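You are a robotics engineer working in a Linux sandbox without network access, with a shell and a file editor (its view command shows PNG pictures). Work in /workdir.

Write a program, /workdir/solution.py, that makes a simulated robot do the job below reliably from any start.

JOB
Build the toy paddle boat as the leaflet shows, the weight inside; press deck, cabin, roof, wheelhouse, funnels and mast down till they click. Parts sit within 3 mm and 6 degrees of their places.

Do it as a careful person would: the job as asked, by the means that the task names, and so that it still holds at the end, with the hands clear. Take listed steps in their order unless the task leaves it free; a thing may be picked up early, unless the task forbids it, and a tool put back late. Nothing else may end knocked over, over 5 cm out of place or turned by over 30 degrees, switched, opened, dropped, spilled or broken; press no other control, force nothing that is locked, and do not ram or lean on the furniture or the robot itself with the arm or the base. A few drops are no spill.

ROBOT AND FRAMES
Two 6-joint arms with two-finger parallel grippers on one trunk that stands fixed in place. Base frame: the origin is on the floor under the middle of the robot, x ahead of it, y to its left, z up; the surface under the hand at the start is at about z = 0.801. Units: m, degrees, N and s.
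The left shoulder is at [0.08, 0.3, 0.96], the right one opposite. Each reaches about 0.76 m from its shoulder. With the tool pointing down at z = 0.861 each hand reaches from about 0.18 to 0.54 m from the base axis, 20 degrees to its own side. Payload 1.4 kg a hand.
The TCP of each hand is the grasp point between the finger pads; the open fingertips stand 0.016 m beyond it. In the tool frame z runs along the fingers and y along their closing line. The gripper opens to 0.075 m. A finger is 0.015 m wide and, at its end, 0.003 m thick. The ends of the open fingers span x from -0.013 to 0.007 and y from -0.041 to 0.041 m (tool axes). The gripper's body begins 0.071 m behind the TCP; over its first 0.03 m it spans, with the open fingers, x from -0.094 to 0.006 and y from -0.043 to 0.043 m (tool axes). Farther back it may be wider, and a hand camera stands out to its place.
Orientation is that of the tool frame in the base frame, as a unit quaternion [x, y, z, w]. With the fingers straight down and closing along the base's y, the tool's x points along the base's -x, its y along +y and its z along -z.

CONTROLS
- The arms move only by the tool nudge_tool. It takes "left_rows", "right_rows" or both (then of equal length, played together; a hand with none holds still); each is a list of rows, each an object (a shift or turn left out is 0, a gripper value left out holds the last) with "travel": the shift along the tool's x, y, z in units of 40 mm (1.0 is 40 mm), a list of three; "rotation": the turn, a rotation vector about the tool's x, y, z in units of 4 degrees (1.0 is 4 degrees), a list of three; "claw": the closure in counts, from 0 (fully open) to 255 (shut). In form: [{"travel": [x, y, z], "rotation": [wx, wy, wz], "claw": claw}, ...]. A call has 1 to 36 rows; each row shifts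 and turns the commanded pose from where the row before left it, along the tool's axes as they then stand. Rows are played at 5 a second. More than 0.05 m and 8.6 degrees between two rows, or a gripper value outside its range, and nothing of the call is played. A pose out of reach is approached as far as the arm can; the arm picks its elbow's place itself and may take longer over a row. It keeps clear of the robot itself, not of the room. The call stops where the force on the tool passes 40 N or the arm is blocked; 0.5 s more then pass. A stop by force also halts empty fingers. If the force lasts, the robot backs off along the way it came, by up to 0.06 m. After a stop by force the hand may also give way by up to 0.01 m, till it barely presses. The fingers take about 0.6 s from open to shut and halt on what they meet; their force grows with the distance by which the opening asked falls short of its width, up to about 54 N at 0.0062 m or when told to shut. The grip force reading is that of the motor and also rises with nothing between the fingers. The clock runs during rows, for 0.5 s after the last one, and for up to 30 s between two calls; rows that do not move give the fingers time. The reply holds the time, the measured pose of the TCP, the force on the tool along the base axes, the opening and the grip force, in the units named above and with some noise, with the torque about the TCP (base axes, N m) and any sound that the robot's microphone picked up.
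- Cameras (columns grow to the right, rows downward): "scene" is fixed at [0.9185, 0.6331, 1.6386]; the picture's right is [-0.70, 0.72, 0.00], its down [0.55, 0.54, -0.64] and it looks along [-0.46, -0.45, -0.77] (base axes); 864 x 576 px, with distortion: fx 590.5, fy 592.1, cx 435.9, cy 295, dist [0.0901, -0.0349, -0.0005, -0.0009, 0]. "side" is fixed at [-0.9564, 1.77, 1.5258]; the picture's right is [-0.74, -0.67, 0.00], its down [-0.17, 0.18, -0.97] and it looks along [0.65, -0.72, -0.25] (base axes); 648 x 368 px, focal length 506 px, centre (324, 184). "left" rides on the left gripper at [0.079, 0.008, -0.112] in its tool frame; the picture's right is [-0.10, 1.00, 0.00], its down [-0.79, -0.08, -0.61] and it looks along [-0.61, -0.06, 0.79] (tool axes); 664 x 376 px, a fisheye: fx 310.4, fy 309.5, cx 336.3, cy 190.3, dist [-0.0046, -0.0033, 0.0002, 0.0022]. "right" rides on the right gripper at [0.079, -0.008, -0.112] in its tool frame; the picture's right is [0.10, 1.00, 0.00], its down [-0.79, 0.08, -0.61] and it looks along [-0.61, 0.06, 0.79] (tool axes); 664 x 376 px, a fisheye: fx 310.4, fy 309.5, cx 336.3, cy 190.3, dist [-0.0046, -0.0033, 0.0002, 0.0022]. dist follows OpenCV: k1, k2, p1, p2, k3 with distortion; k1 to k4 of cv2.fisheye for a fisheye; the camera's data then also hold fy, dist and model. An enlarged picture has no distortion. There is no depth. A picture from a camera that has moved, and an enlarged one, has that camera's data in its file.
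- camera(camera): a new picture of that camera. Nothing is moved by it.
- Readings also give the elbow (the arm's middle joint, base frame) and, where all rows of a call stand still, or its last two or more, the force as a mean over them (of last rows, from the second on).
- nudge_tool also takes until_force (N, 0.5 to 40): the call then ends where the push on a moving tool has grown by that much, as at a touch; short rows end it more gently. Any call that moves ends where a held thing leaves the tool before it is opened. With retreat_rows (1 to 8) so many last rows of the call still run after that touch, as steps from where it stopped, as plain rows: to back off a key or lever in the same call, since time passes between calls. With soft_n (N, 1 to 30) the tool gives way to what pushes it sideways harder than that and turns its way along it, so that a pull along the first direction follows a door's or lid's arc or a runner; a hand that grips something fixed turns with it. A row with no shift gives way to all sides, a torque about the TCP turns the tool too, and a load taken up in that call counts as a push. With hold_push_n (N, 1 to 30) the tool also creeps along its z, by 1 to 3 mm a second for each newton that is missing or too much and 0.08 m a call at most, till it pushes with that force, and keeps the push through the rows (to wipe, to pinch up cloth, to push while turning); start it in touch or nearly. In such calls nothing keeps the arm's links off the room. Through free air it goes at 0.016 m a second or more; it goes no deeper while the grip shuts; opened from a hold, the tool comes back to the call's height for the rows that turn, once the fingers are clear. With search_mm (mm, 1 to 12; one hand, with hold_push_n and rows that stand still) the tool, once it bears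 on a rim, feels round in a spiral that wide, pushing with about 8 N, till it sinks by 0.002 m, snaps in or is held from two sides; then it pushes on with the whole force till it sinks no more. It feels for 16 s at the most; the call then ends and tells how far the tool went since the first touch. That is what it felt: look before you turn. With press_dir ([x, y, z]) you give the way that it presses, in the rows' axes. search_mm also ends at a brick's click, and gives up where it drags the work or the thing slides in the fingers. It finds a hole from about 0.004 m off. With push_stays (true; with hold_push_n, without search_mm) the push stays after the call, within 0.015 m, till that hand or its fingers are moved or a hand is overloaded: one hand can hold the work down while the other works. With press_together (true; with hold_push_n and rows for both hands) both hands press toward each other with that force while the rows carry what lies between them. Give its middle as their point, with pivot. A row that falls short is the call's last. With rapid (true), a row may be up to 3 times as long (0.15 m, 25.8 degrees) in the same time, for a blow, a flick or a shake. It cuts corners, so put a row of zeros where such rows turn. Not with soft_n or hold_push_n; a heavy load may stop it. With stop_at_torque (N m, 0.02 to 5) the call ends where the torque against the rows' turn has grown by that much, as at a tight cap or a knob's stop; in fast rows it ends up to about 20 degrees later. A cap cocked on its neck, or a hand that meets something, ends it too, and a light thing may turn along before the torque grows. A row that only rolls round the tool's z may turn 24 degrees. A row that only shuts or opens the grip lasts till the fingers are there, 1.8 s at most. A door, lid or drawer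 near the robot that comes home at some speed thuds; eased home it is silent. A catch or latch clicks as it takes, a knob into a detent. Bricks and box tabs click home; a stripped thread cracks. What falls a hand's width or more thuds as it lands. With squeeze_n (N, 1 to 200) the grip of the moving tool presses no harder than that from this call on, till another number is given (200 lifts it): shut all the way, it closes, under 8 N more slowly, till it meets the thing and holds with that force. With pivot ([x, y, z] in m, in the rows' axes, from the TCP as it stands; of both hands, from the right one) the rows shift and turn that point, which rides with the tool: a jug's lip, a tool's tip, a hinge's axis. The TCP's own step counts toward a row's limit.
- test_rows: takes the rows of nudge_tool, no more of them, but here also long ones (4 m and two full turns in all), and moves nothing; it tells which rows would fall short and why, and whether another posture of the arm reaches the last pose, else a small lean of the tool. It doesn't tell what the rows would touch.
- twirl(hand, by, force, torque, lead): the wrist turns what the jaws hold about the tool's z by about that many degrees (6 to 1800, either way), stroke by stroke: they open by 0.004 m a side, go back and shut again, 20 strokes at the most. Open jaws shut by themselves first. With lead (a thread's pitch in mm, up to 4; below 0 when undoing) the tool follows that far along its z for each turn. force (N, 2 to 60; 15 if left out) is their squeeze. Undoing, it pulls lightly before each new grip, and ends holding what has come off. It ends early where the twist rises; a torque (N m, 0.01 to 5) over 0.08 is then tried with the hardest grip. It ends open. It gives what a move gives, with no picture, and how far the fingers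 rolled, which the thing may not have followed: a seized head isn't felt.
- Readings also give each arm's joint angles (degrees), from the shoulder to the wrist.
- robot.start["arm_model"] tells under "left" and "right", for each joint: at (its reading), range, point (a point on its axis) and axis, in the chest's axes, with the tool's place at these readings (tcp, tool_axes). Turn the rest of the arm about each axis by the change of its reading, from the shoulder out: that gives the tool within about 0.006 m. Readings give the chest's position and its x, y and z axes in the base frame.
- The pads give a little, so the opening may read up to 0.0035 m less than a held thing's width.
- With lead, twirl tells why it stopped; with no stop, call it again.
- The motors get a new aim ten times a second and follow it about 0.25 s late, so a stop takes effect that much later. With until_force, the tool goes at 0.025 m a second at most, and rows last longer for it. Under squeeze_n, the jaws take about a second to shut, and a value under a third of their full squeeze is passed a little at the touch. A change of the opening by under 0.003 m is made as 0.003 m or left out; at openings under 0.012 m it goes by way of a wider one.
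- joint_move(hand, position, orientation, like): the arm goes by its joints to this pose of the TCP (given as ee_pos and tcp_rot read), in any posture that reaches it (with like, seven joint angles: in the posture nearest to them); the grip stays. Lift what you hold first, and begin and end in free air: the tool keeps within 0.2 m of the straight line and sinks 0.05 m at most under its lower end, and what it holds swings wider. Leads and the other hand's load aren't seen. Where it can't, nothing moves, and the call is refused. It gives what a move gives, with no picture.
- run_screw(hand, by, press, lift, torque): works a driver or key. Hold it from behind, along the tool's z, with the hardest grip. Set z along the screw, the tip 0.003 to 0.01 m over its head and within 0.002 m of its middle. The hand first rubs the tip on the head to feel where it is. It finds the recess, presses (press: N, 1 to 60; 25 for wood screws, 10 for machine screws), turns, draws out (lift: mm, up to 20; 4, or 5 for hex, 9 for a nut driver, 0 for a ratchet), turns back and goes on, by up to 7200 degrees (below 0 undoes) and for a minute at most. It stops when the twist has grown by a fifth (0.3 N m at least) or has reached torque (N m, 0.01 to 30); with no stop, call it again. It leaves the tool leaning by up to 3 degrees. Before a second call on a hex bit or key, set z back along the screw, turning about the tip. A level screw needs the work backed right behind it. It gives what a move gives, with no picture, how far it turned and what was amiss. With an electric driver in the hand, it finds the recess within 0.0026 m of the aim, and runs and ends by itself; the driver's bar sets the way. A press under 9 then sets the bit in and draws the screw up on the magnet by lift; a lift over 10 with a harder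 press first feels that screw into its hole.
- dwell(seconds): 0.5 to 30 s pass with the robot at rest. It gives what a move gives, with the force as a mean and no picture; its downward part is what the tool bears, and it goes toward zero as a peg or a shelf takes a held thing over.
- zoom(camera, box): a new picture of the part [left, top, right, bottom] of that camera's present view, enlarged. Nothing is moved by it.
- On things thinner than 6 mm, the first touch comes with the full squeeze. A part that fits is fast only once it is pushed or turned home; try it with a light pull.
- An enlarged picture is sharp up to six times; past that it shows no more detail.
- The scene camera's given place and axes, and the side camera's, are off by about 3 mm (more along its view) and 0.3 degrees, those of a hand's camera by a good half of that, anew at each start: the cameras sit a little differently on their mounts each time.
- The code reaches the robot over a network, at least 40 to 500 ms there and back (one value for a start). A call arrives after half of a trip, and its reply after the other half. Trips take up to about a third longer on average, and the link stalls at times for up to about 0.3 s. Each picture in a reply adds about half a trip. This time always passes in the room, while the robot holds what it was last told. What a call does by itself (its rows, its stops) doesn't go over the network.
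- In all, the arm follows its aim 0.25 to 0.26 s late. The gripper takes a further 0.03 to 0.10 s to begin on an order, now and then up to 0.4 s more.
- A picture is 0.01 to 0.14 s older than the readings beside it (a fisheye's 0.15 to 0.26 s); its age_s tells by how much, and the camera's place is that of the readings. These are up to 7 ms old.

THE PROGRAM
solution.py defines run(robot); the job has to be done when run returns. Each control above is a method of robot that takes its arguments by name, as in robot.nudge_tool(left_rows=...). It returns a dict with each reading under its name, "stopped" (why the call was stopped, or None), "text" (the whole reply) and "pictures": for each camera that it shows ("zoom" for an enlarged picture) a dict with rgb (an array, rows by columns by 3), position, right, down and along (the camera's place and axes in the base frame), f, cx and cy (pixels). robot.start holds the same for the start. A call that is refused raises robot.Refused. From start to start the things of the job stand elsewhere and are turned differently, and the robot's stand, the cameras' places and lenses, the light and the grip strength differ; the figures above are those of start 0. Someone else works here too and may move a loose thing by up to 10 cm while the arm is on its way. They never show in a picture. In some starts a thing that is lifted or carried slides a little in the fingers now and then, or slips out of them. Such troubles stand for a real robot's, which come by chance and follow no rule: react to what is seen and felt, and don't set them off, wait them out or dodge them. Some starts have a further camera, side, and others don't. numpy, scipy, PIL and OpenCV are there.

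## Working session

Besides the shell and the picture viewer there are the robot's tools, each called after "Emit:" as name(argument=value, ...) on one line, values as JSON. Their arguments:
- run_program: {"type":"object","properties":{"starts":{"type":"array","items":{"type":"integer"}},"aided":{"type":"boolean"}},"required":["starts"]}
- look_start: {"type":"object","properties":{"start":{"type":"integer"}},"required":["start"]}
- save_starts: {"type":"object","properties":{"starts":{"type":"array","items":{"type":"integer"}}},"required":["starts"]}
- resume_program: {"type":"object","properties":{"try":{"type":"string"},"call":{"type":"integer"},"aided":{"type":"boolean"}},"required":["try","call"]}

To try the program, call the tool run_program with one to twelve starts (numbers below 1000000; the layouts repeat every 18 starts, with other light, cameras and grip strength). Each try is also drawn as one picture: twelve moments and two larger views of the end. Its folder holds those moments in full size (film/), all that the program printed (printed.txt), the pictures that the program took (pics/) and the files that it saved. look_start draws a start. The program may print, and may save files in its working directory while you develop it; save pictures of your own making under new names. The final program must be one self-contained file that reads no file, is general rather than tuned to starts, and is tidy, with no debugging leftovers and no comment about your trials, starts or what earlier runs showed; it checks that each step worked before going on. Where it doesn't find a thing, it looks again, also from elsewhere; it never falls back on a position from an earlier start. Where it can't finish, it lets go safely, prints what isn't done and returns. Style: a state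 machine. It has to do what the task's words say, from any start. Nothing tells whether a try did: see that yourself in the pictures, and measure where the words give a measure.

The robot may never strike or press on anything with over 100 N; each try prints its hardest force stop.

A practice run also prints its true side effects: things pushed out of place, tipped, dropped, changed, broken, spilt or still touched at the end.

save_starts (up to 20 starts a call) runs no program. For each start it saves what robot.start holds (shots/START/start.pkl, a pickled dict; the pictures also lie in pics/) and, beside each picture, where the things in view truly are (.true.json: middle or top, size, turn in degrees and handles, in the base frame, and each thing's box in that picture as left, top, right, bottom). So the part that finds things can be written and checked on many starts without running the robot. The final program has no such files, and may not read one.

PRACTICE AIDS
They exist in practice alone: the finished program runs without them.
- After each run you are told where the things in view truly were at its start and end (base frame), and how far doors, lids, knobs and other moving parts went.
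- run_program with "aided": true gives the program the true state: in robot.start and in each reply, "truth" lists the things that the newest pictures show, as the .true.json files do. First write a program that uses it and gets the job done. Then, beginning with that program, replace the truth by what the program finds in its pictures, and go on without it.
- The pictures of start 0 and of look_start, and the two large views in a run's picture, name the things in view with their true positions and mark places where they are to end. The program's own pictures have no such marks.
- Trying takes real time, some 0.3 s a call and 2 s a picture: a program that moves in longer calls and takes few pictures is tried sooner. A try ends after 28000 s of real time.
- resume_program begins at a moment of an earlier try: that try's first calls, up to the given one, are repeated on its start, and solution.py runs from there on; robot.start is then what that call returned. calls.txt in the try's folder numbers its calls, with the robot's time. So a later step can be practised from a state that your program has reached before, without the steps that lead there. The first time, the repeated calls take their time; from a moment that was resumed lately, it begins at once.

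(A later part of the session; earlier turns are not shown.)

Emit:
run_program(starts=[3,4,5,7,11,12,13,14,15,16])

```text
start 3: the program ran to its end; ended at 101 s after 70 calls; force stops 0; side effects: pb weight is still touched; picture: runs/012_start3/film.png
truly, at the start (base frame, m): boat hull middle [0.411, -0.018, 0.837], turned -88.0 degrees; metal weight middle [0.321, 0.042, 0.82], turned -179.0 degrees; paddle wheel middle [0.35, 0.266, 0.831], turned -88.0 degrees; green flag middle [0.405, 0.14, 0.818], turned -126.0 degrees; life ring middle [0.302, 0.11, 0.814], turned -32.0 degrees; boat deck middle [0.45, 0.263, 0.819], turned -88.0 degrees; boat cabin middle [0.478, -0.203, 0.826], turned -88.0 degrees; cabin roof middle [0.506, -0.436, 0.823], turned 113.0 degrees; boat wheelhouse middle [0.409, -0.257, 0.824], turned 4.0 degrees; orange funnel middle [0.38, -0.434, 0.819], turned 85.0 degrees; orange funnel middle [0.497, -0.128, 0.819], turned -80.0 degrees; boat mast middle [0.38, -0.391, 0.85], turned -88.0 degrees; spare toothbrush head middle [0.561, 0.286, 0.839], turned -88.0 degrees; spare toothbrush head middle [0.562, 0.256, 0.839], turned -88.0 degrees; tweezers middle [0.568, 0.362, 0.804], turned -8.0 degrees; dabber dish middle [0.593, -0.298, 0.892], slid to -0.0 (shut 0.0, open 0.004)
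truly, at the end (base frame, m): boat hull middle [0.411, -0.018, 0.837], turned -88.0 degrees; metal weight middle [0.415, -0.027, 0.884], turned -88.0 degrees; paddle wheel middle [0.35, 0.266, 0.831], turned -88.0 degrees; green flag middle [0.405, 0.14, 0.818], turned -126.0 degrees; life ring middle [0.302, 0.11, 0.814], turned -32.0 degrees; boat deck middle [0.45, 0.263, 0.819], turned -88.0 degrees; boat cabin middle [0.478, -0.203, 0.826], turned -88.0 degrees; cabin roof middle [0.506, -0.436, 0.823], turned 113.0 degrees; boat wheelhouse middle [0.409, -0.257, 0.824], turned 4.0 degrees; orange funnel middle [0.38, -0.434, 0.819], turned 45.0 degrees; orange funnel middle [0.497, -0.128, 0.819], turned -40.0 degrees; boat mast middle [0.38, -0.391, 0.85], turned -88.0 degrees; boat work board middle [0.406, -0.02, 0.81], turned -88.0 degrees; boat leaflet middle [0.625, -0.012, 0.934], turned -88.0 degrees; nail care drawer middle [0.518, -0.116, 0.66], slid to 0.0 (shut 0.0, open 0.425); spare toothbrush head middle [0.562, 0.256, 0.839], turned -88.0 degrees
truly, parts that move: dabber dish slides from 0 (shut) to 4 (open) mm: -0 at the start, -0 to -0 on the way, -0 at the end; nail care drawer slides from 0 (shut) to 425 (open) mm: 0 at the start, 0 to 0 on the way, 0 at the end

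start 4: the program ran to its end; ended at 152 s after 68 calls; force stops 0; side effects: none; picture: runs/012_start4/film.png
truly, at the start (base frame, m): boat hull middle [0.415, -0.04, 0.839], turned -88.0 degrees; metal weight middle [0.356, 0.322, 0.823], turned -172.0 degrees; paddle wheel middle [0.347, 0.182, 0.834], turned -83.0 degrees; green flag middle [0.304, 0.119, 0.82], turned -169.0 degrees; life ring middle [0.506, -0.082, 0.817], turned 93.0 degrees; boat deck middle [0.447, 0.187, 0.821], turned -83.0 degrees; boat cabin middle [0.486, -0.279, 0.829], turned 172.0 degrees; cabin roof middle [0.513, -0.434, 0.826], turned -140.0 degrees; boat wheelhouse middle [0.319, -0.058, 0.827], turned 75.0 degrees; orange funnel middle [0.388, -0.446, 0.821], turned 37.0 degrees; orange funnel middle [0.436, -0.504, 0.821], turned 11.0 degrees; boat mast middle [0.432, -0.471, 0.852], turned -83.0 degrees; tweezers middle [0.556, 0.295, 0.807], turned -3.0 degrees; spare toothbrush head middle [0.555, 0.219, 0.842], turned -83.0 degrees; pacifier middle [0.542, 0.404, 0.827], turned -83.0 degrees; spare toothbrush head middle [0.558, 0.189, 0.842], turned -83.0 degrees
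truly, at the end (base frame, m): boat hull middle [0.415, -0.04, 0.839], turned -88.0 degrees; metal weight middle [0.416, -0.053, 0.847], turned 92.0 degrees; paddle wheel middle [0.347, 0.182, 0.834], turned -83.0 degrees; green flag middle [0.304, 0.119, 0.82], turned -169.0 degrees; life ring middle [0.506, -0.082, 0.817], turned 93.0 degrees; boat deck middle [0.447, 0.187, 0.821], turned -83.0 degrees; boat cabin middle [0.486, -0.279, 0.829], turned 172.0 degrees; cabin roof middle [0.513, -0.434, 0.826], turned -140.0 degrees; boat wheelhouse middle [0.319, -0.058, 0.827], turned 75.0 degrees; orange funnel middle [0.388, -0.446, 0.821], turned -4.0 degrees; orange funnel middle [0.436, -0.504, 0.821], turned -30.0 degrees; boat mast middle [0.432, -0.471, 0.852], turned -83.0 degrees; pacifier middle [0.542, 0.404, 0.827], turned -83.0 degrees; dental retainer middle [0.545, 0.496, 0.809], turned -63.0 degrees; dabber dish middle [0.636, -0.361, 0.894], slid to -0.0 (shut 0.0, open 0.004); bangle middle [0.548, 0.606, 0.81], turned -83.0 degrees
truly, parts that move: dabber dish slides from 0 (shut) to 4 (open) mm: -0 at the start, -0 to -0 on the way, -0 at the end; nail care drawer slides from 0 (shut) to 425 (open) mm: 0 at the start, 0 to 0 on the way, 0 at the end

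start 5: the program ran to its end; ended at 84 s after 46 calls; force stops 0; side effects: none; picture: runs/012_start5/film.png
truly, at the start (base frame, m): boat hull middle [0.347, -0.153, 0.831], turned -57.0 degrees; metal weight middle [0.321, 0.093, 0.814], turned 52.0 degrees; paddle wheel middle [0.327, 0.156, 0.825], turned -93.0 degrees; green flag middle [0.385, 0.278, 0.812], turned 51.0 degrees; life ring middle [0.396, 0.008, 0.808], turned -173.0 degrees; boat deck middle [0.426, 0.144, 0.813], turned -93.0 degrees; boat cabin middle [0.394, -0.352, 0.82], turned -48.0 degrees; cabin roof middle [0.362, -0.539, 0.817], turned -102.0 degrees; boat wheelhouse middle [0.31, 0.003, 0.818], turned -115.0 degrees; orange funnel middle [0.251, -0.435, 0.813], turned -70.0 degrees; orange funnel middle [0.263, -0.517, 0.813], turned 4.0 degrees; boat mast middle [0.298, -0.502, 0.844], turned -93.0 degrees; dabber dish middle [0.518, -0.428, 0.885], slid to -0.0 (shut 0.0, open 0.004); boat work board middle [0.357, -0.134, 0.804], turned -93.0 degrees; polish remover dabber middle [0.518, -0.428, 0.837], turned -93.0 degrees; pacifier middle [0.558, 0.341, 0.818], turned -93.0 degrees
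truly, at the end (base frame, m): boat hull middle [0.347, -0.153, 0.831], turned -57.0 degrees; metal weight middle [0.353, -0.163, 0.838], turned 123.0 degrees; paddle wheel middle [0.327, 0.156, 0.825], turned -93.0 degrees; green flag middle [0.385, 0.278, 0.812], turned 51.0 degrees; life ring middle [0.396, 0.008, 0.808], turned -173.0 degrees; boat deck middle [0.426, 0.144, 0.813], turned -93.0 degrees; boat cabin middle [0.394, -0.352, 0.82], turned -48.0 degrees; cabin roof middle [0.362, -0.539, 0.817], turned -102.0 degrees; boat wheelhouse middle [0.31, 0.003, 0.818], turned -115.0 degrees; orange funnel middle [0.251, -0.434, 0.813], turned -30.0 degrees; orange funnel middle [0.263, -0.517, 0.813], turned -37.0 degrees; boat mast middle [0.298, -0.502, 0.844], turned -93.0 degrees; dabber dish middle [0.518, -0.428, 0.885], slid to -0.0 (shut 0.0, open 0.004); polish remover dabber middle [0.518, -0.428, 0.837], turned -93.0 degrees; gel pot lid middle [0.512, -0.538, 0.822], turned -93.0 degrees; gel polish pot middle [0.512, -0.538, 0.806], turned -93.0 degrees
truly, parts that move: dabber dish slides from 0 (shut) to 4 (open) mm: -0 at the start, -0 to -0 on the way, -0 at the end; nail care drawer slides from 0 (shut) to 425 (open) mm: 0 at the start, 0 to 0 on the way, 0 at the end

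start 7: the program ran to its end; ended at 100 s after 38 calls; force stops 0; side effects: pb weight is still touched; picture: runs/012_start7/film.png
truly, at the start (base frame, m): boat hull middle [0.545, -0.077, 0.826], turned -72.0 degrees; metal weight middle [0.423, -0.064, 0.81], turned -102.0 degrees; paddle wheel middle [0.413, 0.226, 0.821], turned -168.0 degrees; green flag middle [0.416, 0.326, 0.807], turned -99.0 degrees; life ring middle [0.421, 0.032, 0.804], turned -166.0 degrees; boat deck middle [0.532, 0.222, 0.808], turned -82.0 degrees; boat cabin middle [0.545, -0.251, 0.816], turned 4.0 degrees; cabin roof middle [0.582, -0.381, 0.813], turned -88.0 degrees; boat wheelhouse middle [0.432, -0.139, 0.814], turned -30.0 degrees; orange funnel middle [0.485, -0.342, 0.808], turned -69.0 degrees; orange funnel middle [0.54, -0.469, 0.808], turned 169.0 degrees; boat mast middle [0.479, -0.444, 0.839], turned -88.0 degrees; spare toothbrush head middle [0.666, 0.232, 0.829], turned -88.0 degrees; spare toothbrush head middle [0.667, 0.202, 0.829], turned -88.0 degrees; tweezers middle [0.674, 0.308, 0.794], turned -8.0 degrees; pacifier middle [0.67, 0.417, 0.814], turned -88.0 degrees
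truly, at the end (base frame, m): boat hull middle [0.545, -0.077, 0.826], turned -72.0 degrees; metal weight middle [0.42, -0.067, 0.834], turned -102.0 degrees; paddle wheel middle [0.417, 0.227, 0.82], turned -168.0 degrees; green flag middle [0.416, 0.326, 0.807], turned -99.0 degrees; life ring middle [0.421, 0.032, 0.804], turned -166.0 degrees; boat deck middle [0.532, 0.222, 0.808], turned -82.0 degrees; boat cabin middle [0.545, -0.251, 0.816], turned 4.0 degrees; cabin roof middle [0.582, -0.381, 0.813], turned -88.0 degrees; boat wheelhouse middle [0.432, -0.139, 0.814], turned -30.0 degrees; orange funnel middle [0.485, -0.342, 0.808], turned -28.0 degrees; orange funnel middle [0.54, -0.469, 0.808], turned 127.0 degrees; boat mast middle [0.479, -0.444, 0.839], turned -88.0 degrees; boat work board middle [0.508, -0.073, 0.799], turned -88.0 degrees; boat leaflet middle [0.727, -0.066, 0.923], turned -88.0 degrees; nail care drawer middle [0.619, -0.169, 0.649], slid to 0.0 (shut 0.0, open 0.425); spare toothbrush head middle [0.667, 0.202, 0.829], turned -88.0 degrees
truly, parts that move: dabber dish slides from 0 (shut) to 4 (open) mm: -0 at the start, -0 to -0 on the way, -0 at the end; nail care drawer slides from 0 (shut) to 425 (open) mm: 0 at the start, 0 to 0 on the way, 0 at the end

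start 11: the program ran to its end; ended at 110 s after 65 calls; force stops 0; side effects: none; picture: runs/012_start11/film.png
truly, at the start (base frame, m): boat hull middle [0.473, -0.093, 0.845], turned -92.0 degrees; metal weight middle [0.436, 0.317, 0.829], turned -155.0 degrees; paddle wheel middle [0.428, 0.128, 0.839], turned -91.0 degrees; green flag middle [0.371, 0.074, 0.826], turned -84.0 degrees; life ring middle [0.394, -0.005, 0.823], turned 53.0 degrees; boat deck middle [0.53, 0.185, 0.827], turned -92.0 degrees; boat cabin middle [0.497, -0.402, 0.835], turned -92.0 degrees; cabin roof middle [0.396, -0.363, 0.832], turned -78.0 degrees; boat wheelhouse middle [0.468, -0.246, 0.833], turned -25.0 degrees; orange funnel middle [0.46, -0.541, 0.823], turned 94.0 degrees; orange funnel middle [0.566, -0.172, 0.827], turned -63.0 degrees; boat mast middle [0.418, -0.463, 0.858], turned -92.0 degrees; boat work board middle [0.467, -0.094, 0.818], turned -92.0 degrees; dabber dish middle [0.636, -0.384, 0.9], slid to -0.0 (shut 0.0, open 0.004); polish remover dabber middle [0.636, -0.384, 0.851], turned -92.0 degrees; tweezers middle [0.653, 0.276, 0.813], turned -12.0 degrees
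truly, at the end (base frame, m): boat hull middle [0.473, -0.093, 0.845], turned -91.0 degrees; metal weight middle [0.473, -0.105, 0.853], turned 89.0 degrees; paddle wheel middle [0.428, 0.128, 0.839], turned -91.0 degrees; green flag middle [0.371, 0.074, 0.826], turned -84.0 degrees; life ring middle [0.394, -0.005, 0.823], turned 53.0 degrees; boat deck middle [0.53, 0.185, 0.827], turned -92.0 degrees; boat cabin middle [0.497, -0.402, 0.835], turned -92.0 degrees; cabin roof middle [0.396, -0.363, 0.832], turned -78.0 degrees; boat wheelhouse middle [0.468, -0.246, 0.833], turned -25.0 degrees; orange funnel middle [0.46, -0.54, 0.823], turned 89.0 degrees; orange funnel middle [0.566, -0.172, 0.827], turned -63.0 degrees; boat mast middle [0.418, -0.463, 0.858], turned -92.0 degrees; dabber dish middle [0.636, -0.384, 0.9], slid to -0.0 (shut 0.0, open 0.004); polish remover dabber middle [0.636, -0.384, 0.851], turned -92.0 degrees; gel pot lid middle [0.633, -0.494, 0.836], turned -92.0 degrees; gel polish pot middle [0.633, -0.494, 0.821], turned -92.0 degrees
truly, parts that move: dabber dish slides from 0 (shut) to 4 (open) mm: -0 at the start, -0 to -0 on the way, -0 at the end; nail care drawer slides from 0 (shut) to 425 (open) mm: 0 at the start, 0 to 0 on the way, 0 at the end; makeup drawer slides from 0 (shut) to 425 (open) mm: 0 at the start, 0 to 0 on the way, 0 at the end

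start 12: the program ran to its end; ended at 82 s after 46 calls; force stops 0; side effects: none; picture: runs/012_start12/film.png
truly, at the start (base frame, m): boat hull middle [0.406, -0.041, 0.841], turned -91.0 degrees; metal weight middle [0.302, 0.04, 0.825], turned 164.0 degrees; paddle wheel middle [0.32, 0.28, 0.835], turned -26.0 degrees; green flag middle [0.323, 0.386, 0.822], turned 17.0 degrees; life ring middle [0.479, 0.077, 0.819], turned -95.0 degrees; boat deck middle [0.462, 0.237, 0.823], turned -91.0 degrees; boat cabin middle [0.464, -0.242, 0.831], turned -177.0 degrees; cabin roof middle [0.455, -0.404, 0.828], turned 126.0 degrees; boat wheelhouse middle [0.29, -0.256, 0.829], turned 178.0 degrees; orange funnel middle [0.283, -0.328, 0.823], turned 63.0 degrees; orange funnel middle [0.385, -0.335, 0.823], turned 42.0 degrees; boat mast middle [0.354, -0.412, 0.854], turned -91.0 degrees; dabber dish middle [0.573, -0.343, 0.896], slid to -0.0 (shut 0.0, open 0.004); polish remover dabber middle [0.573, -0.343, 0.847], turned -91.0 degrees; spare toothbrush head middle [0.576, 0.242, 0.844], turned -91.0 degrees; spare toothbrush head middle [0.576, 0.212, 0.844], turned -91.0 degrees
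truly, at the end (base frame, m): boat hull middle [0.406, -0.04, 0.841], turned -91.0 degrees; metal weight middle [0.406, -0.053, 0.849], turned -91.0 degrees; paddle wheel middle [0.32, 0.28, 0.835], turned -26.0 degrees; green flag middle [0.323, 0.386, 0.822], turned 17.0 degrees; life ring middle [0.479, 0.077, 0.819], turned -95.0 degrees; boat deck middle [0.462, 0.237, 0.823], turned -91.0 degrees; boat cabin middle [0.464, -0.242, 0.831], turned -177.0 degrees; cabin roof middle [0.455, -0.404, 0.828], turned 126.0 degrees; boat wheelhouse middle [0.29, -0.256, 0.829], turned 178.0 degrees; orange funnel middle [0.283, -0.328, 0.823], turned 63.0 degrees; orange funnel middle [0.385, -0.335, 0.823], turned 42.0 degrees; boat mast middle [0.354, -0.412, 0.854], turned -91.0 degrees; dabber dish middle [0.573, -0.343, 0.896], slid to -0.0 (shut 0.0, open 0.004); gel pot lid middle [0.57, -0.453, 0.833], turned -91.0 degrees; polish remover dabber middle [0.573, -0.343, 0.847], turned -91.0 degrees; first false fingernail middle [0.569, -0.521, 0.825], turned -91.0 degrees
truly, parts that move: dabber dish slides from 0 (shut) to 4 (open) mm: -0 at the start, -0 to -0 on the way, -0 at the end; nail care drawer slides from 0 (shut) to 425 (open) mm: 0 at the start, 0 to 0 on the way, 0 at the end

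start 13: the program ran to its end; ended at 53 s after 27 calls; force stops 0; side effects: pb weight is still touched; picture: runs/012_start13/film.png
truly, at the start (base frame, m): boat hull middle [0.41, -0.021, 0.83], turned -89.0 degrees; metal weight middle [0.436, 0.391, 0.813], turned -156.0 degrees; paddle wheel middle [0.321, 0.186, 0.824], turned 29.0 degrees; green flag middle [0.438, 0.128, 0.811], turned 156.0 degrees; life ring middle [0.483, 0.08, 0.807], turned 154.0 degrees; boat deck middle [0.455, 0.259, 0.812], turned -89.0 degrees; boat cabin middle [0.452, -0.236, 0.819], turned 17.0 degrees; cabin roof middle [0.494, -0.385, 0.816], turned -81.0 degrees; boat wheelhouse middle [0.315, 0.002, 0.817], turned -9.0 degrees; orange funnel middle [0.333, -0.108, 0.812], turned -83.0 degrees; orange funnel middle [0.319, -0.343, 0.812], turned -125.0 degrees; boat mast middle [0.372, -0.393, 0.843], turned -89.0 degrees; spare toothbrush head middle [0.566, 0.28, 0.832], turned -89.0 degrees; spare toothbrush head middle [0.566, 0.25, 0.832], turned -89.0 degrees; tweezers middle [0.574, 0.356, 0.797], turned -9.0 degrees; pacifier middle [0.572, 0.465, 0.817], turned -89.0 degrees
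truly, at the end (base frame, m): boat hull middle [0.41, -0.021, 0.83], turned -89.0 degrees; metal weight middle [0.433, 0.391, 0.838], turned -156.0 degrees; paddle wheel middle [0.318, 0.184, 0.824], turned 29.0 degrees; green flag middle [0.438, 0.128, 0.811], turned 156.0 degrees; life ring middle [0.483, 0.08, 0.807], turned 154.0 degrees; boat deck middle [0.455, 0.259, 0.812], turned -89.0 degrees; boat cabin middle [0.452, -0.236, 0.819], turned 17.0 degrees; cabin roof middle [0.494, -0.385, 0.816], turned -81.0 degrees; boat wheelhouse middle [0.315, 0.002, 0.817], turned -9.0 degrees; orange funnel middle [0.333, -0.108, 0.812], turned -124.0 degrees; orange funnel middle [0.319, -0.343, 0.812], turned -167.0 degrees; boat mast middle [0.372, -0.393, 0.843], turned -89.0 degrees; tweezers middle [0.574, 0.356, 0.797], turned -9.0 degrees; pacifier middle [0.572, 0.465, 0.817], turned -89.0 degrees; spare toothbrush head middle [0.566, 0.28, 0.832], turned -89.0 degrees; spare toothbrush head middle [0.566, 0.25, 0.832], turned -89.0 degrees
truly, parts that move: dabber dish slides from 0 (shut) to 4 (open) mm: -0 at the start, -0 to -0 on the way, -0 at the end; makeup drawer slides from 0 (shut) to 425 (open) mm: 0 at the start, 0 to 0 on the way, 0 at the end

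start 14: the program ran to its end; ended at 84 s after 46 calls; force stops 0; side effects: none; picture: runs/012_start14/film.png
truly, at the start (base frame, m): boat hull middle [0.399, 0.025, 0.832], turned -88.0 degrees; metal weight middle [0.309, 0.087, 0.815], turned 156.0 degrees; paddle wheel middle [0.302, 0.269, 0.826], turned 67.0 degrees; green flag middle [0.307, 0.161, 0.813], turned 38.0 degrees; life ring middle [0.304, 0.44, 0.809], turned -166.0 degrees; boat deck middle [0.444, 0.373, 0.814], turned 92.0 degrees; boat cabin middle [0.331, -0.144, 0.821], turned 158.0 degrees; cabin roof middle [0.441, -0.257, 0.818], turned -120.0 degrees; boat wheelhouse middle [0.306, -0.259, 0.819], turned 32.0 degrees; orange funnel middle [0.28, 0.035, 0.813], turned 165.0 degrees; orange funnel middle [0.345, -0.311, 0.813], turned 153.0 degrees; boat mast middle [0.369, -0.349, 0.845], turned -88.0 degrees; dabber dish middle [0.582, -0.255, 0.886], slid to -0.0 (shut 0.0, open 0.004); polish remover dabber middle [0.582, -0.255, 0.838], turned -88.0 degrees; gel pot lid middle [0.586, -0.365, 0.823], turned -88.0 degrees; gel polish pot middle [0.586, -0.365, 0.807], turned -88.0 degrees
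truly, at the end (base frame, m): boat hull middle [0.399, 0.025, 0.832], turned -88.0 degrees; metal weight middle [0.399, 0.012, 0.839], turned 92.0 degrees; paddle wheel middle [0.303, 0.273, 0.826], turned 67.0 degrees; green flag middle [0.307, 0.161, 0.813], turned 38.0 degrees; life ring middle [0.304, 0.44, 0.809], turned -166.0 degrees; boat deck middle [0.444, 0.373, 0.814], turned 92.0 degrees; boat cabin middle [0.331, -0.144, 0.821], turned 158.0 degrees; cabin roof middle [0.441, -0.257, 0.818], turned -120.0 degrees; boat wheelhouse middle [0.306, -0.259, 0.819], turned 32.0 degrees; orange funnel middle [0.28, 0.037, 0.813], turned 91.0 degrees; orange funnel middle [0.345, -0.311, 0.813], turned 112.0 degrees; boat mast middle [0.369, -0.349, 0.845], turned -88.0 degrees; pacifier middle [0.55, 0.514, 0.819], turned -88.0 degrees; spare toothbrush head middle [0.547, 0.329, 0.834], turned -88.0 degrees; tweezers middle [0.554, 0.405, 0.799], turned -8.0 degrees; spare toothbrush head middle [0.549, 0.299, 0.834], turned -88.0 degrees
truly, parts that move: dabber dish slides from 0 (shut) to 4 (open) mm: -0 at the start, -0 to -0 on the way, -0 at the end; nail care drawer slides from 0 (shut) to 425 (open) mm: 0 at the start, 0 to 0 on the way, 0 at the end

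start 15: the program ran to its end; ended at 109 s after 74 calls; force stops 0; side effects: pb weight is still touched; picture: runs/012_start15/film.png
truly, at the start (base frame, m): boat hull middle [0.491, -0.03, 0.83], turned 124.0 degrees; metal weight middle [0.6, 0.355, 0.813], turned -18.0 degrees; paddle wheel middle [0.456, 0.29, 0.824], turned -52.0 degrees; green flag middle [0.471, 0.362, 0.811], turned -39.0 degrees; life ring middle [0.469, 0.177, 0.807], turned -139.0 degrees; boat deck middle [0.568, 0.238, 0.812], turned -96.0 degrees; boat cabin middle [0.5, -0.248, 0.819], turned 83.0 degrees; cabin roof middle [0.478, -0.456, 0.816], turned 143.0 degrees; boat wheelhouse middle [0.363, -0.214, 0.817], turned 163.0 degrees; orange funnel middle [0.368, -0.414, 0.812], turned -59.0 degrees; orange funnel middle [0.377, -0.316, 0.812], turned 23.0 degrees; boat mast middle [0.408, -0.401, 0.843], turned -96.0 degrees; boat work board middle [0.485, -0.037, 0.803], turned -96.0 degrees; dabber dish middle [0.636, -0.326, 0.884], slid to -0.0 (shut 0.0, open 0.004); polish remover dabber middle [0.636, -0.326, 0.836], turned -96.0 degrees; spare toothbrush head middle [0.683, 0.257, 0.832], turned -96.0 degrees
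truly, at the end (base frame, m): boat hull middle [0.491, -0.03, 0.83], turned 124.0 degrees; metal weight middle [0.489, -0.022, 0.885], turned -57.0 degrees; paddle wheel middle [0.454, 0.293, 0.824], turned -52.0 degrees; green flag middle [0.471, 0.362, 0.811], turned -39.0 degrees; life ring middle [0.469, 0.177, 0.807], turned -139.0 degrees; boat deck middle [0.568, 0.238, 0.812], turned -96.0 degrees; boat cabin middle [0.5, -0.248, 0.819], turned 83.0 degrees; cabin roof middle [0.478, -0.456, 0.816], turned 143.0 degrees; boat wheelhouse middle [0.363, -0.214, 0.817], turned 163.0 degrees; orange funnel middle [0.368, -0.415, 0.812], turned -101.0 degrees; orange funnel middle [0.377, -0.316, 0.812], turned -19.0 degrees; boat mast middle [0.408, -0.401, 0.843], turned -96.0 degrees; boat work board middle [0.485, -0.037, 0.803], turned -96.0 degrees; dabber dish middle [0.636, -0.326, 0.884], slid to -0.0 (shut 0.0, open 0.004); boat leaflet middle [0.706, -0.047, 0.927], turned -96.0 degrees; polish remover dabber middle [0.636, -0.326, 0.836], turned -96.0 degrees
truly, parts that move: dabber dish slides from 0 (shut) to 4 (open) mm: -0 at the start, -0 to -0 on the way, -0 at the end

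start 16: the program ran to its end; ended at 100 s after 64 calls; force stops 0; side effects: none; picture: runs/012_start16/film.png
truly, at the start (base frame, m): boat hull middle [0.391, 0.082, 0.845], turned -101.0 degrees; metal weight middle [0.292, 0.145, 0.828], turned -55.0 degrees; paddle wheel middle [0.328, 0.32, 0.839], turned -89.0 degrees; green flag middle [0.322, 0.451, 0.826], turned -3.0 degrees; life ring middle [0.265, 0.235, 0.822], turned -15.0 degrees; boat deck middle [0.428, 0.314, 0.827], turned -89.0 degrees; boat cabin middle [0.352, -0.181, 0.834], turned -167.0 degrees; cabin roof middle [0.452, -0.242, 0.831], turned -170.0 degrees; boat wheelhouse middle [0.354, -0.109, 0.832], turned 113.0 degrees; orange funnel middle [0.418, -0.059, 0.827], turned 163.0 degrees; orange funnel middle [0.285, -0.179, 0.827], turned 0.0 degrees; boat mast middle [0.345, -0.339, 0.858], turned -89.0 degrees; spare toothbrush head middle [0.539, 0.305, 0.847], turned -89.0 degrees; spare toothbrush head middle [0.539, 0.335, 0.847], turned -89.0 degrees; dabber dish middle [0.559, -0.25, 0.9], slid to -0.0 (shut 0.0, open 0.004); polish remover dabber middle [0.559, -0.25, 0.851], turned -89.0 degrees
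truly, at the end (base frame, m): boat hull middle [0.391, 0.082, 0.845], turned -101.0 degrees; metal weight middle [0.389, 0.07, 0.852], turned -101.0 degrees; paddle wheel middle [0.328, 0.32, 0.839], turned -89.0 degrees; green flag middle [0.322, 0.451, 0.826], turned -3.0 degrees; life ring middle [0.265, 0.235, 0.822], turned -15.0 degrees; boat deck middle [0.428, 0.314, 0.827], turned -89.0 degrees; boat cabin middle [0.352, -0.181, 0.834], turned -167.0 degrees; cabin roof middle [0.452, -0.242, 0.831], turned -170.0 degrees; boat wheelhouse middle [0.354, -0.109, 0.832], turned 113.0 degrees; orange funnel middle [0.418, -0.059, 0.827], turned 122.0 degrees; orange funnel middle [0.285, -0.179, 0.827], turned 40.0 degrees; boat mast middle [0.345, -0.339, 0.858], turned -89.0 degrees; pacifier middle [0.545, 0.52, 0.832], turned -89.0 degrees; spare toothbrush head middle [0.539, 0.335, 0.847], turned -89.0 degrees; second false fingernail middle [0.563, -0.444, 0.829], turned -89.0 degrees; third false fingernail middle [0.563, -0.46, 0.829], turned -89.0 degrees
truly, parts that move: dabber dish slides from 0 (shut) to 4 (open) mm: -0 at the start, -0 to -0 on the way, -0 at the end
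```

```bash
cd /workdir; wc -l src/*; for s in 4 3 7; do echo == $s; grep -v move runs/012_start$s/out.txt | cut -c1-220 | tail -25; cat runs/012_start$s/printed.txt | tail -5; done
```

```text
      0 src/__pycache__
      7 src/_head.txt
    102 src/a_geometry.py
     76 src/b_kinematics.py
    191 src/c_mesh.py
    174 src/d_shapes.py
     68 src/e_colour.py
    147 src/f_view.py
    146 src/g_fit.py
    121 src/h_kit.py
    157 src/i_find.py
    104 src/j_arm.py
    104 src/k_world.py
    266 src/l_plan.py
    122 src/m_rig.py
    227 src/n_machine.py
   2012 total
== 4
 101 c38 p15     aim right [ 8.5 -26.2 135. 30.6 31. -0.2] of 33
 108 c41 p15    amiss [('weight', (0.42))]
 108 c41 p17    look board 0.79/74 hull 0.79/148 weight 0.41/323 ring 0.68/192 wheelho 0.71/212 deck 0.90/61
 113 c45 p17    amiss [('weight', (0.41))]
 113 c45 p19    look board 0.55/7 hull 0.97/100 weight 0.40/319 deck 0.60/20
 113 c45 p19   in hand [-1.4 -0. -2. 0.6 -0.2 -0.4]
 117 c49 p19    amiss [('weight', (0.39))]
 117 c49 p21    look board 0.54/7 hull 0.90/103 weight 0.39/322 deck 0.59/18
 117 c49 p21   above [ 0.2 0.4 3.4 0. -0.4 0. ]
 122 c51 p21   down [-0.3 -0.4 11.6 -0.1 -0.1 -0.1]
 122 c51 p21   AGAIN
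 127 c56 p21    amiss [('weight', (0.41))]
 127 c56 p23    look board 0.49/7 hull 0.99/99 weight 0.41/321 deck 0.64/21
 127 c56 p23   in hand [-1.4 0. -2.1 0.5 -0.2 -0.3]
 132 c60 p23    amiss [('weight', (0.39))]
 132 c60 p25    look board 0.55/7 hull 0.92/103 weight 0.40/322 deck 0.59/19
 132 c60 p25   above [ 0.6 -0.4 5.6 0. -0. -0.1]
 137 c62 p25   down [-0.1 -0.7 7.6 -0. -0.1 -0.2]
 138 c63 p25       opening 36.0 35.49999999999999
 140 c64 p25 CHECK weight
 140 c66 p27    look board 0.66/12 hull 0.81/148 weight 0.50/270 ring 0.63/54 deck 0.56/16 wheelho 0.75/23
 140 c66 p27   CHECKED weight False 0.50 [ 0.3 -0.4 3.7 -0.2 -0.1 -0.2]
 140 c66 p27 CHOOSE weight
 140 c66 p27 FINISH weight
 152 c68 p27 cpu 20
== 3
  69 c34 p14    look hull 1.01/114 weight 0.47/325 board 0.21/7 cabin 0.56/43 wheelho 0.58/92 funnel 0.49/97 mast 0.78/23
  69 c34 p14   in hand [-0.2 -0. -2.1 0.1 0.9 -0.1]
  72 c38 p16    look hull 0.99/112 weight 0.45/326 cabin 0.46/29 wheelho 0.53/81 funnel 0.50/99 mast 0.73/17
  72 c38 p16   above [-1.3 -0.1 4.1 0. 0.2 -0.1]
  72 c38 p16   AGAIN
  76 c43 p18    look hull 1.00/109 weight 0.44/326 board 0.60/14 cabin 0.50/38 wheelho 0.57/93 funnel 0.50/98 mast 0.86/27
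  76 c43 p18   in hand [-0.2 0.1 -2.1 -0.3 0.8 -0.1]
  79 c47 p20    look hull 0.98/110 weight 0.44/327 cabin 0.36/24 wheelho 0.52/61 funnel 0.49/100 mast 0.77/20
  79 c47 p20   above [-0.9 -2.1 0.3 -0.4 0.1 -0.2]
  79 c47 p20   AGAIN
  83 c52 p22    look hull 1.00/109 weight 0.44/327 board 0.57/12 cabin 0.46/29 wheelho 0.54/92 funnel 0.48/96 mast 0.88/27
  83 c52 p22   in hand [-0.1 0.3 -2.2 -0.7 0.8 -0.2]
  86 c56 p24    look hull 0.96/116 weight 0.44/329 cabin 0.32/25 wheelho 0.48/63 funnel 0.48/96 mast 0.82/24
  86 c56 p24   above [-0.9 -1.6 0.7 -0.3 0.2 -0.2]
  89 c58 p24   down [ 0.4 0.7 12.5 0. -0.2 0.1]
  89 c58 p24   AGAIN
  93 c63 p26    look hull 0.97/108 weight 0.43/327 board 0.57/13 cabin 0.42/38 wheelho 0.56/92 funnel 0.47/96 mast 0.89/27
  93 c63 p26   in hand [-0.2 0.3 -2.1 -1. 0.7 -0.4]
  96 c67 p28    look hull 0.99/114 weight 0.44/326 cabin 0.44/24 wheelho 0.53/77 funnel 0.50/96 mast 0.80/24
  96 c67 p28   above [ 0.1 -0.5 3.7 -0. -0.3 -0.2]
  99 c69 p28   down [-0.1 -0.6 11.4 0.1 -0.4 -0.2]
  99 c69 p28   AGAIN
 101 c70 p28 SETBACK the weight does not go onto its seat
 101 c70 p28 RECOVER weight
 101 c70 p28 cpu 17
== 7
  54 c19 p9     aim right [ 25.3 33.8 62.8 74.3 4.5 101.9] of 125
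  58 c21 p10    look board 0.74/90 hull 0.79/88 weight 0.67/152 deck 0.77/49 ring 0.75/84 wheel 0.37/6 cabin 0.50/149 wheelho 0.80/98
  58 c21 p10   spot mast ('0.27', ([133.1, 154.3, 10.7]), ([ 0.9, 0.4, -0.1]))
  58 c21 p10     aim right [-11.9 32.9 68.5 75.8 28.1 85.3] of 145
  63 c23 p11    look board 0.77/96 hull 0.82/70 weight 0.44/17 deck 0.75/61 ring 0.32/12 wheel 0.59/18 cabin 0.69/128 roof 0.79/48 wheelho 0.77/113 funnel 0.82/104 flag 0.41/5
  63 c23 p11   spot mast ('0.28', ([124.1, 29.8, 10.6]), ([ 0.9, 0.4, -0.1]))
  63 c23 p11     aim left [-16. 39.2 59.2 82.9 28.4 91.2] of 145
  69 c25 p12    look board 0.78/106 deck 0.91/96 wheel 0.81/75 flag 0.93/48
  69 c25 p12   spot mast ('0.06', ([-84.3, 425.4, 0. ]), ([-0., -0., 1.]))
  69 c25 p12     aim right [ -3.4 33.4 67.9 67.1 -28. -70.6] of 128
  76 c27 p13    look board 0.70/111 roof 0.82/55 funnel 0.70/122 funnel 0.70/91
  76 c27 p13   spot mast ('0.70', ([ -40.7, -371.4, 0.1]), ([0., 0., 1.]))
  76 c27 p13 CHOOSE weight
  76 c27 p13 FETCH weight
  79 c28 p13       opening 56.0 57.2
  79 c28 p13     travel right [ 35.5 31.9 87.7 48.4 -12. -47.3] shortfall 0.0
  83 c30 p14    look board 0.78/31 hull 0.75/36 weight 0.61/195 ring 0.60/23 wheelho 0.74/97
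  87 c33 p15    look board 0.71/18 hull 0.46/55 weight 0.67/193
  91 c35 p15   grasp miss [-0.7 0.5 -2. -0.3 -0.3 -0. ]
  93 c36 p15       opening 0.0 39.5
  95 c37 p15 FIT weight
 100 c38 p15     travel right [23.8 64.9 28. 73.8 -2. -7.5] shortfall 11.3
 100 c38 p15 SETBACK there is no free way for the right arm
 100 c38 p15 RECOVER weight
 100 c38 p15 cpu 13wc: src/__pycache__: Is a directory
```

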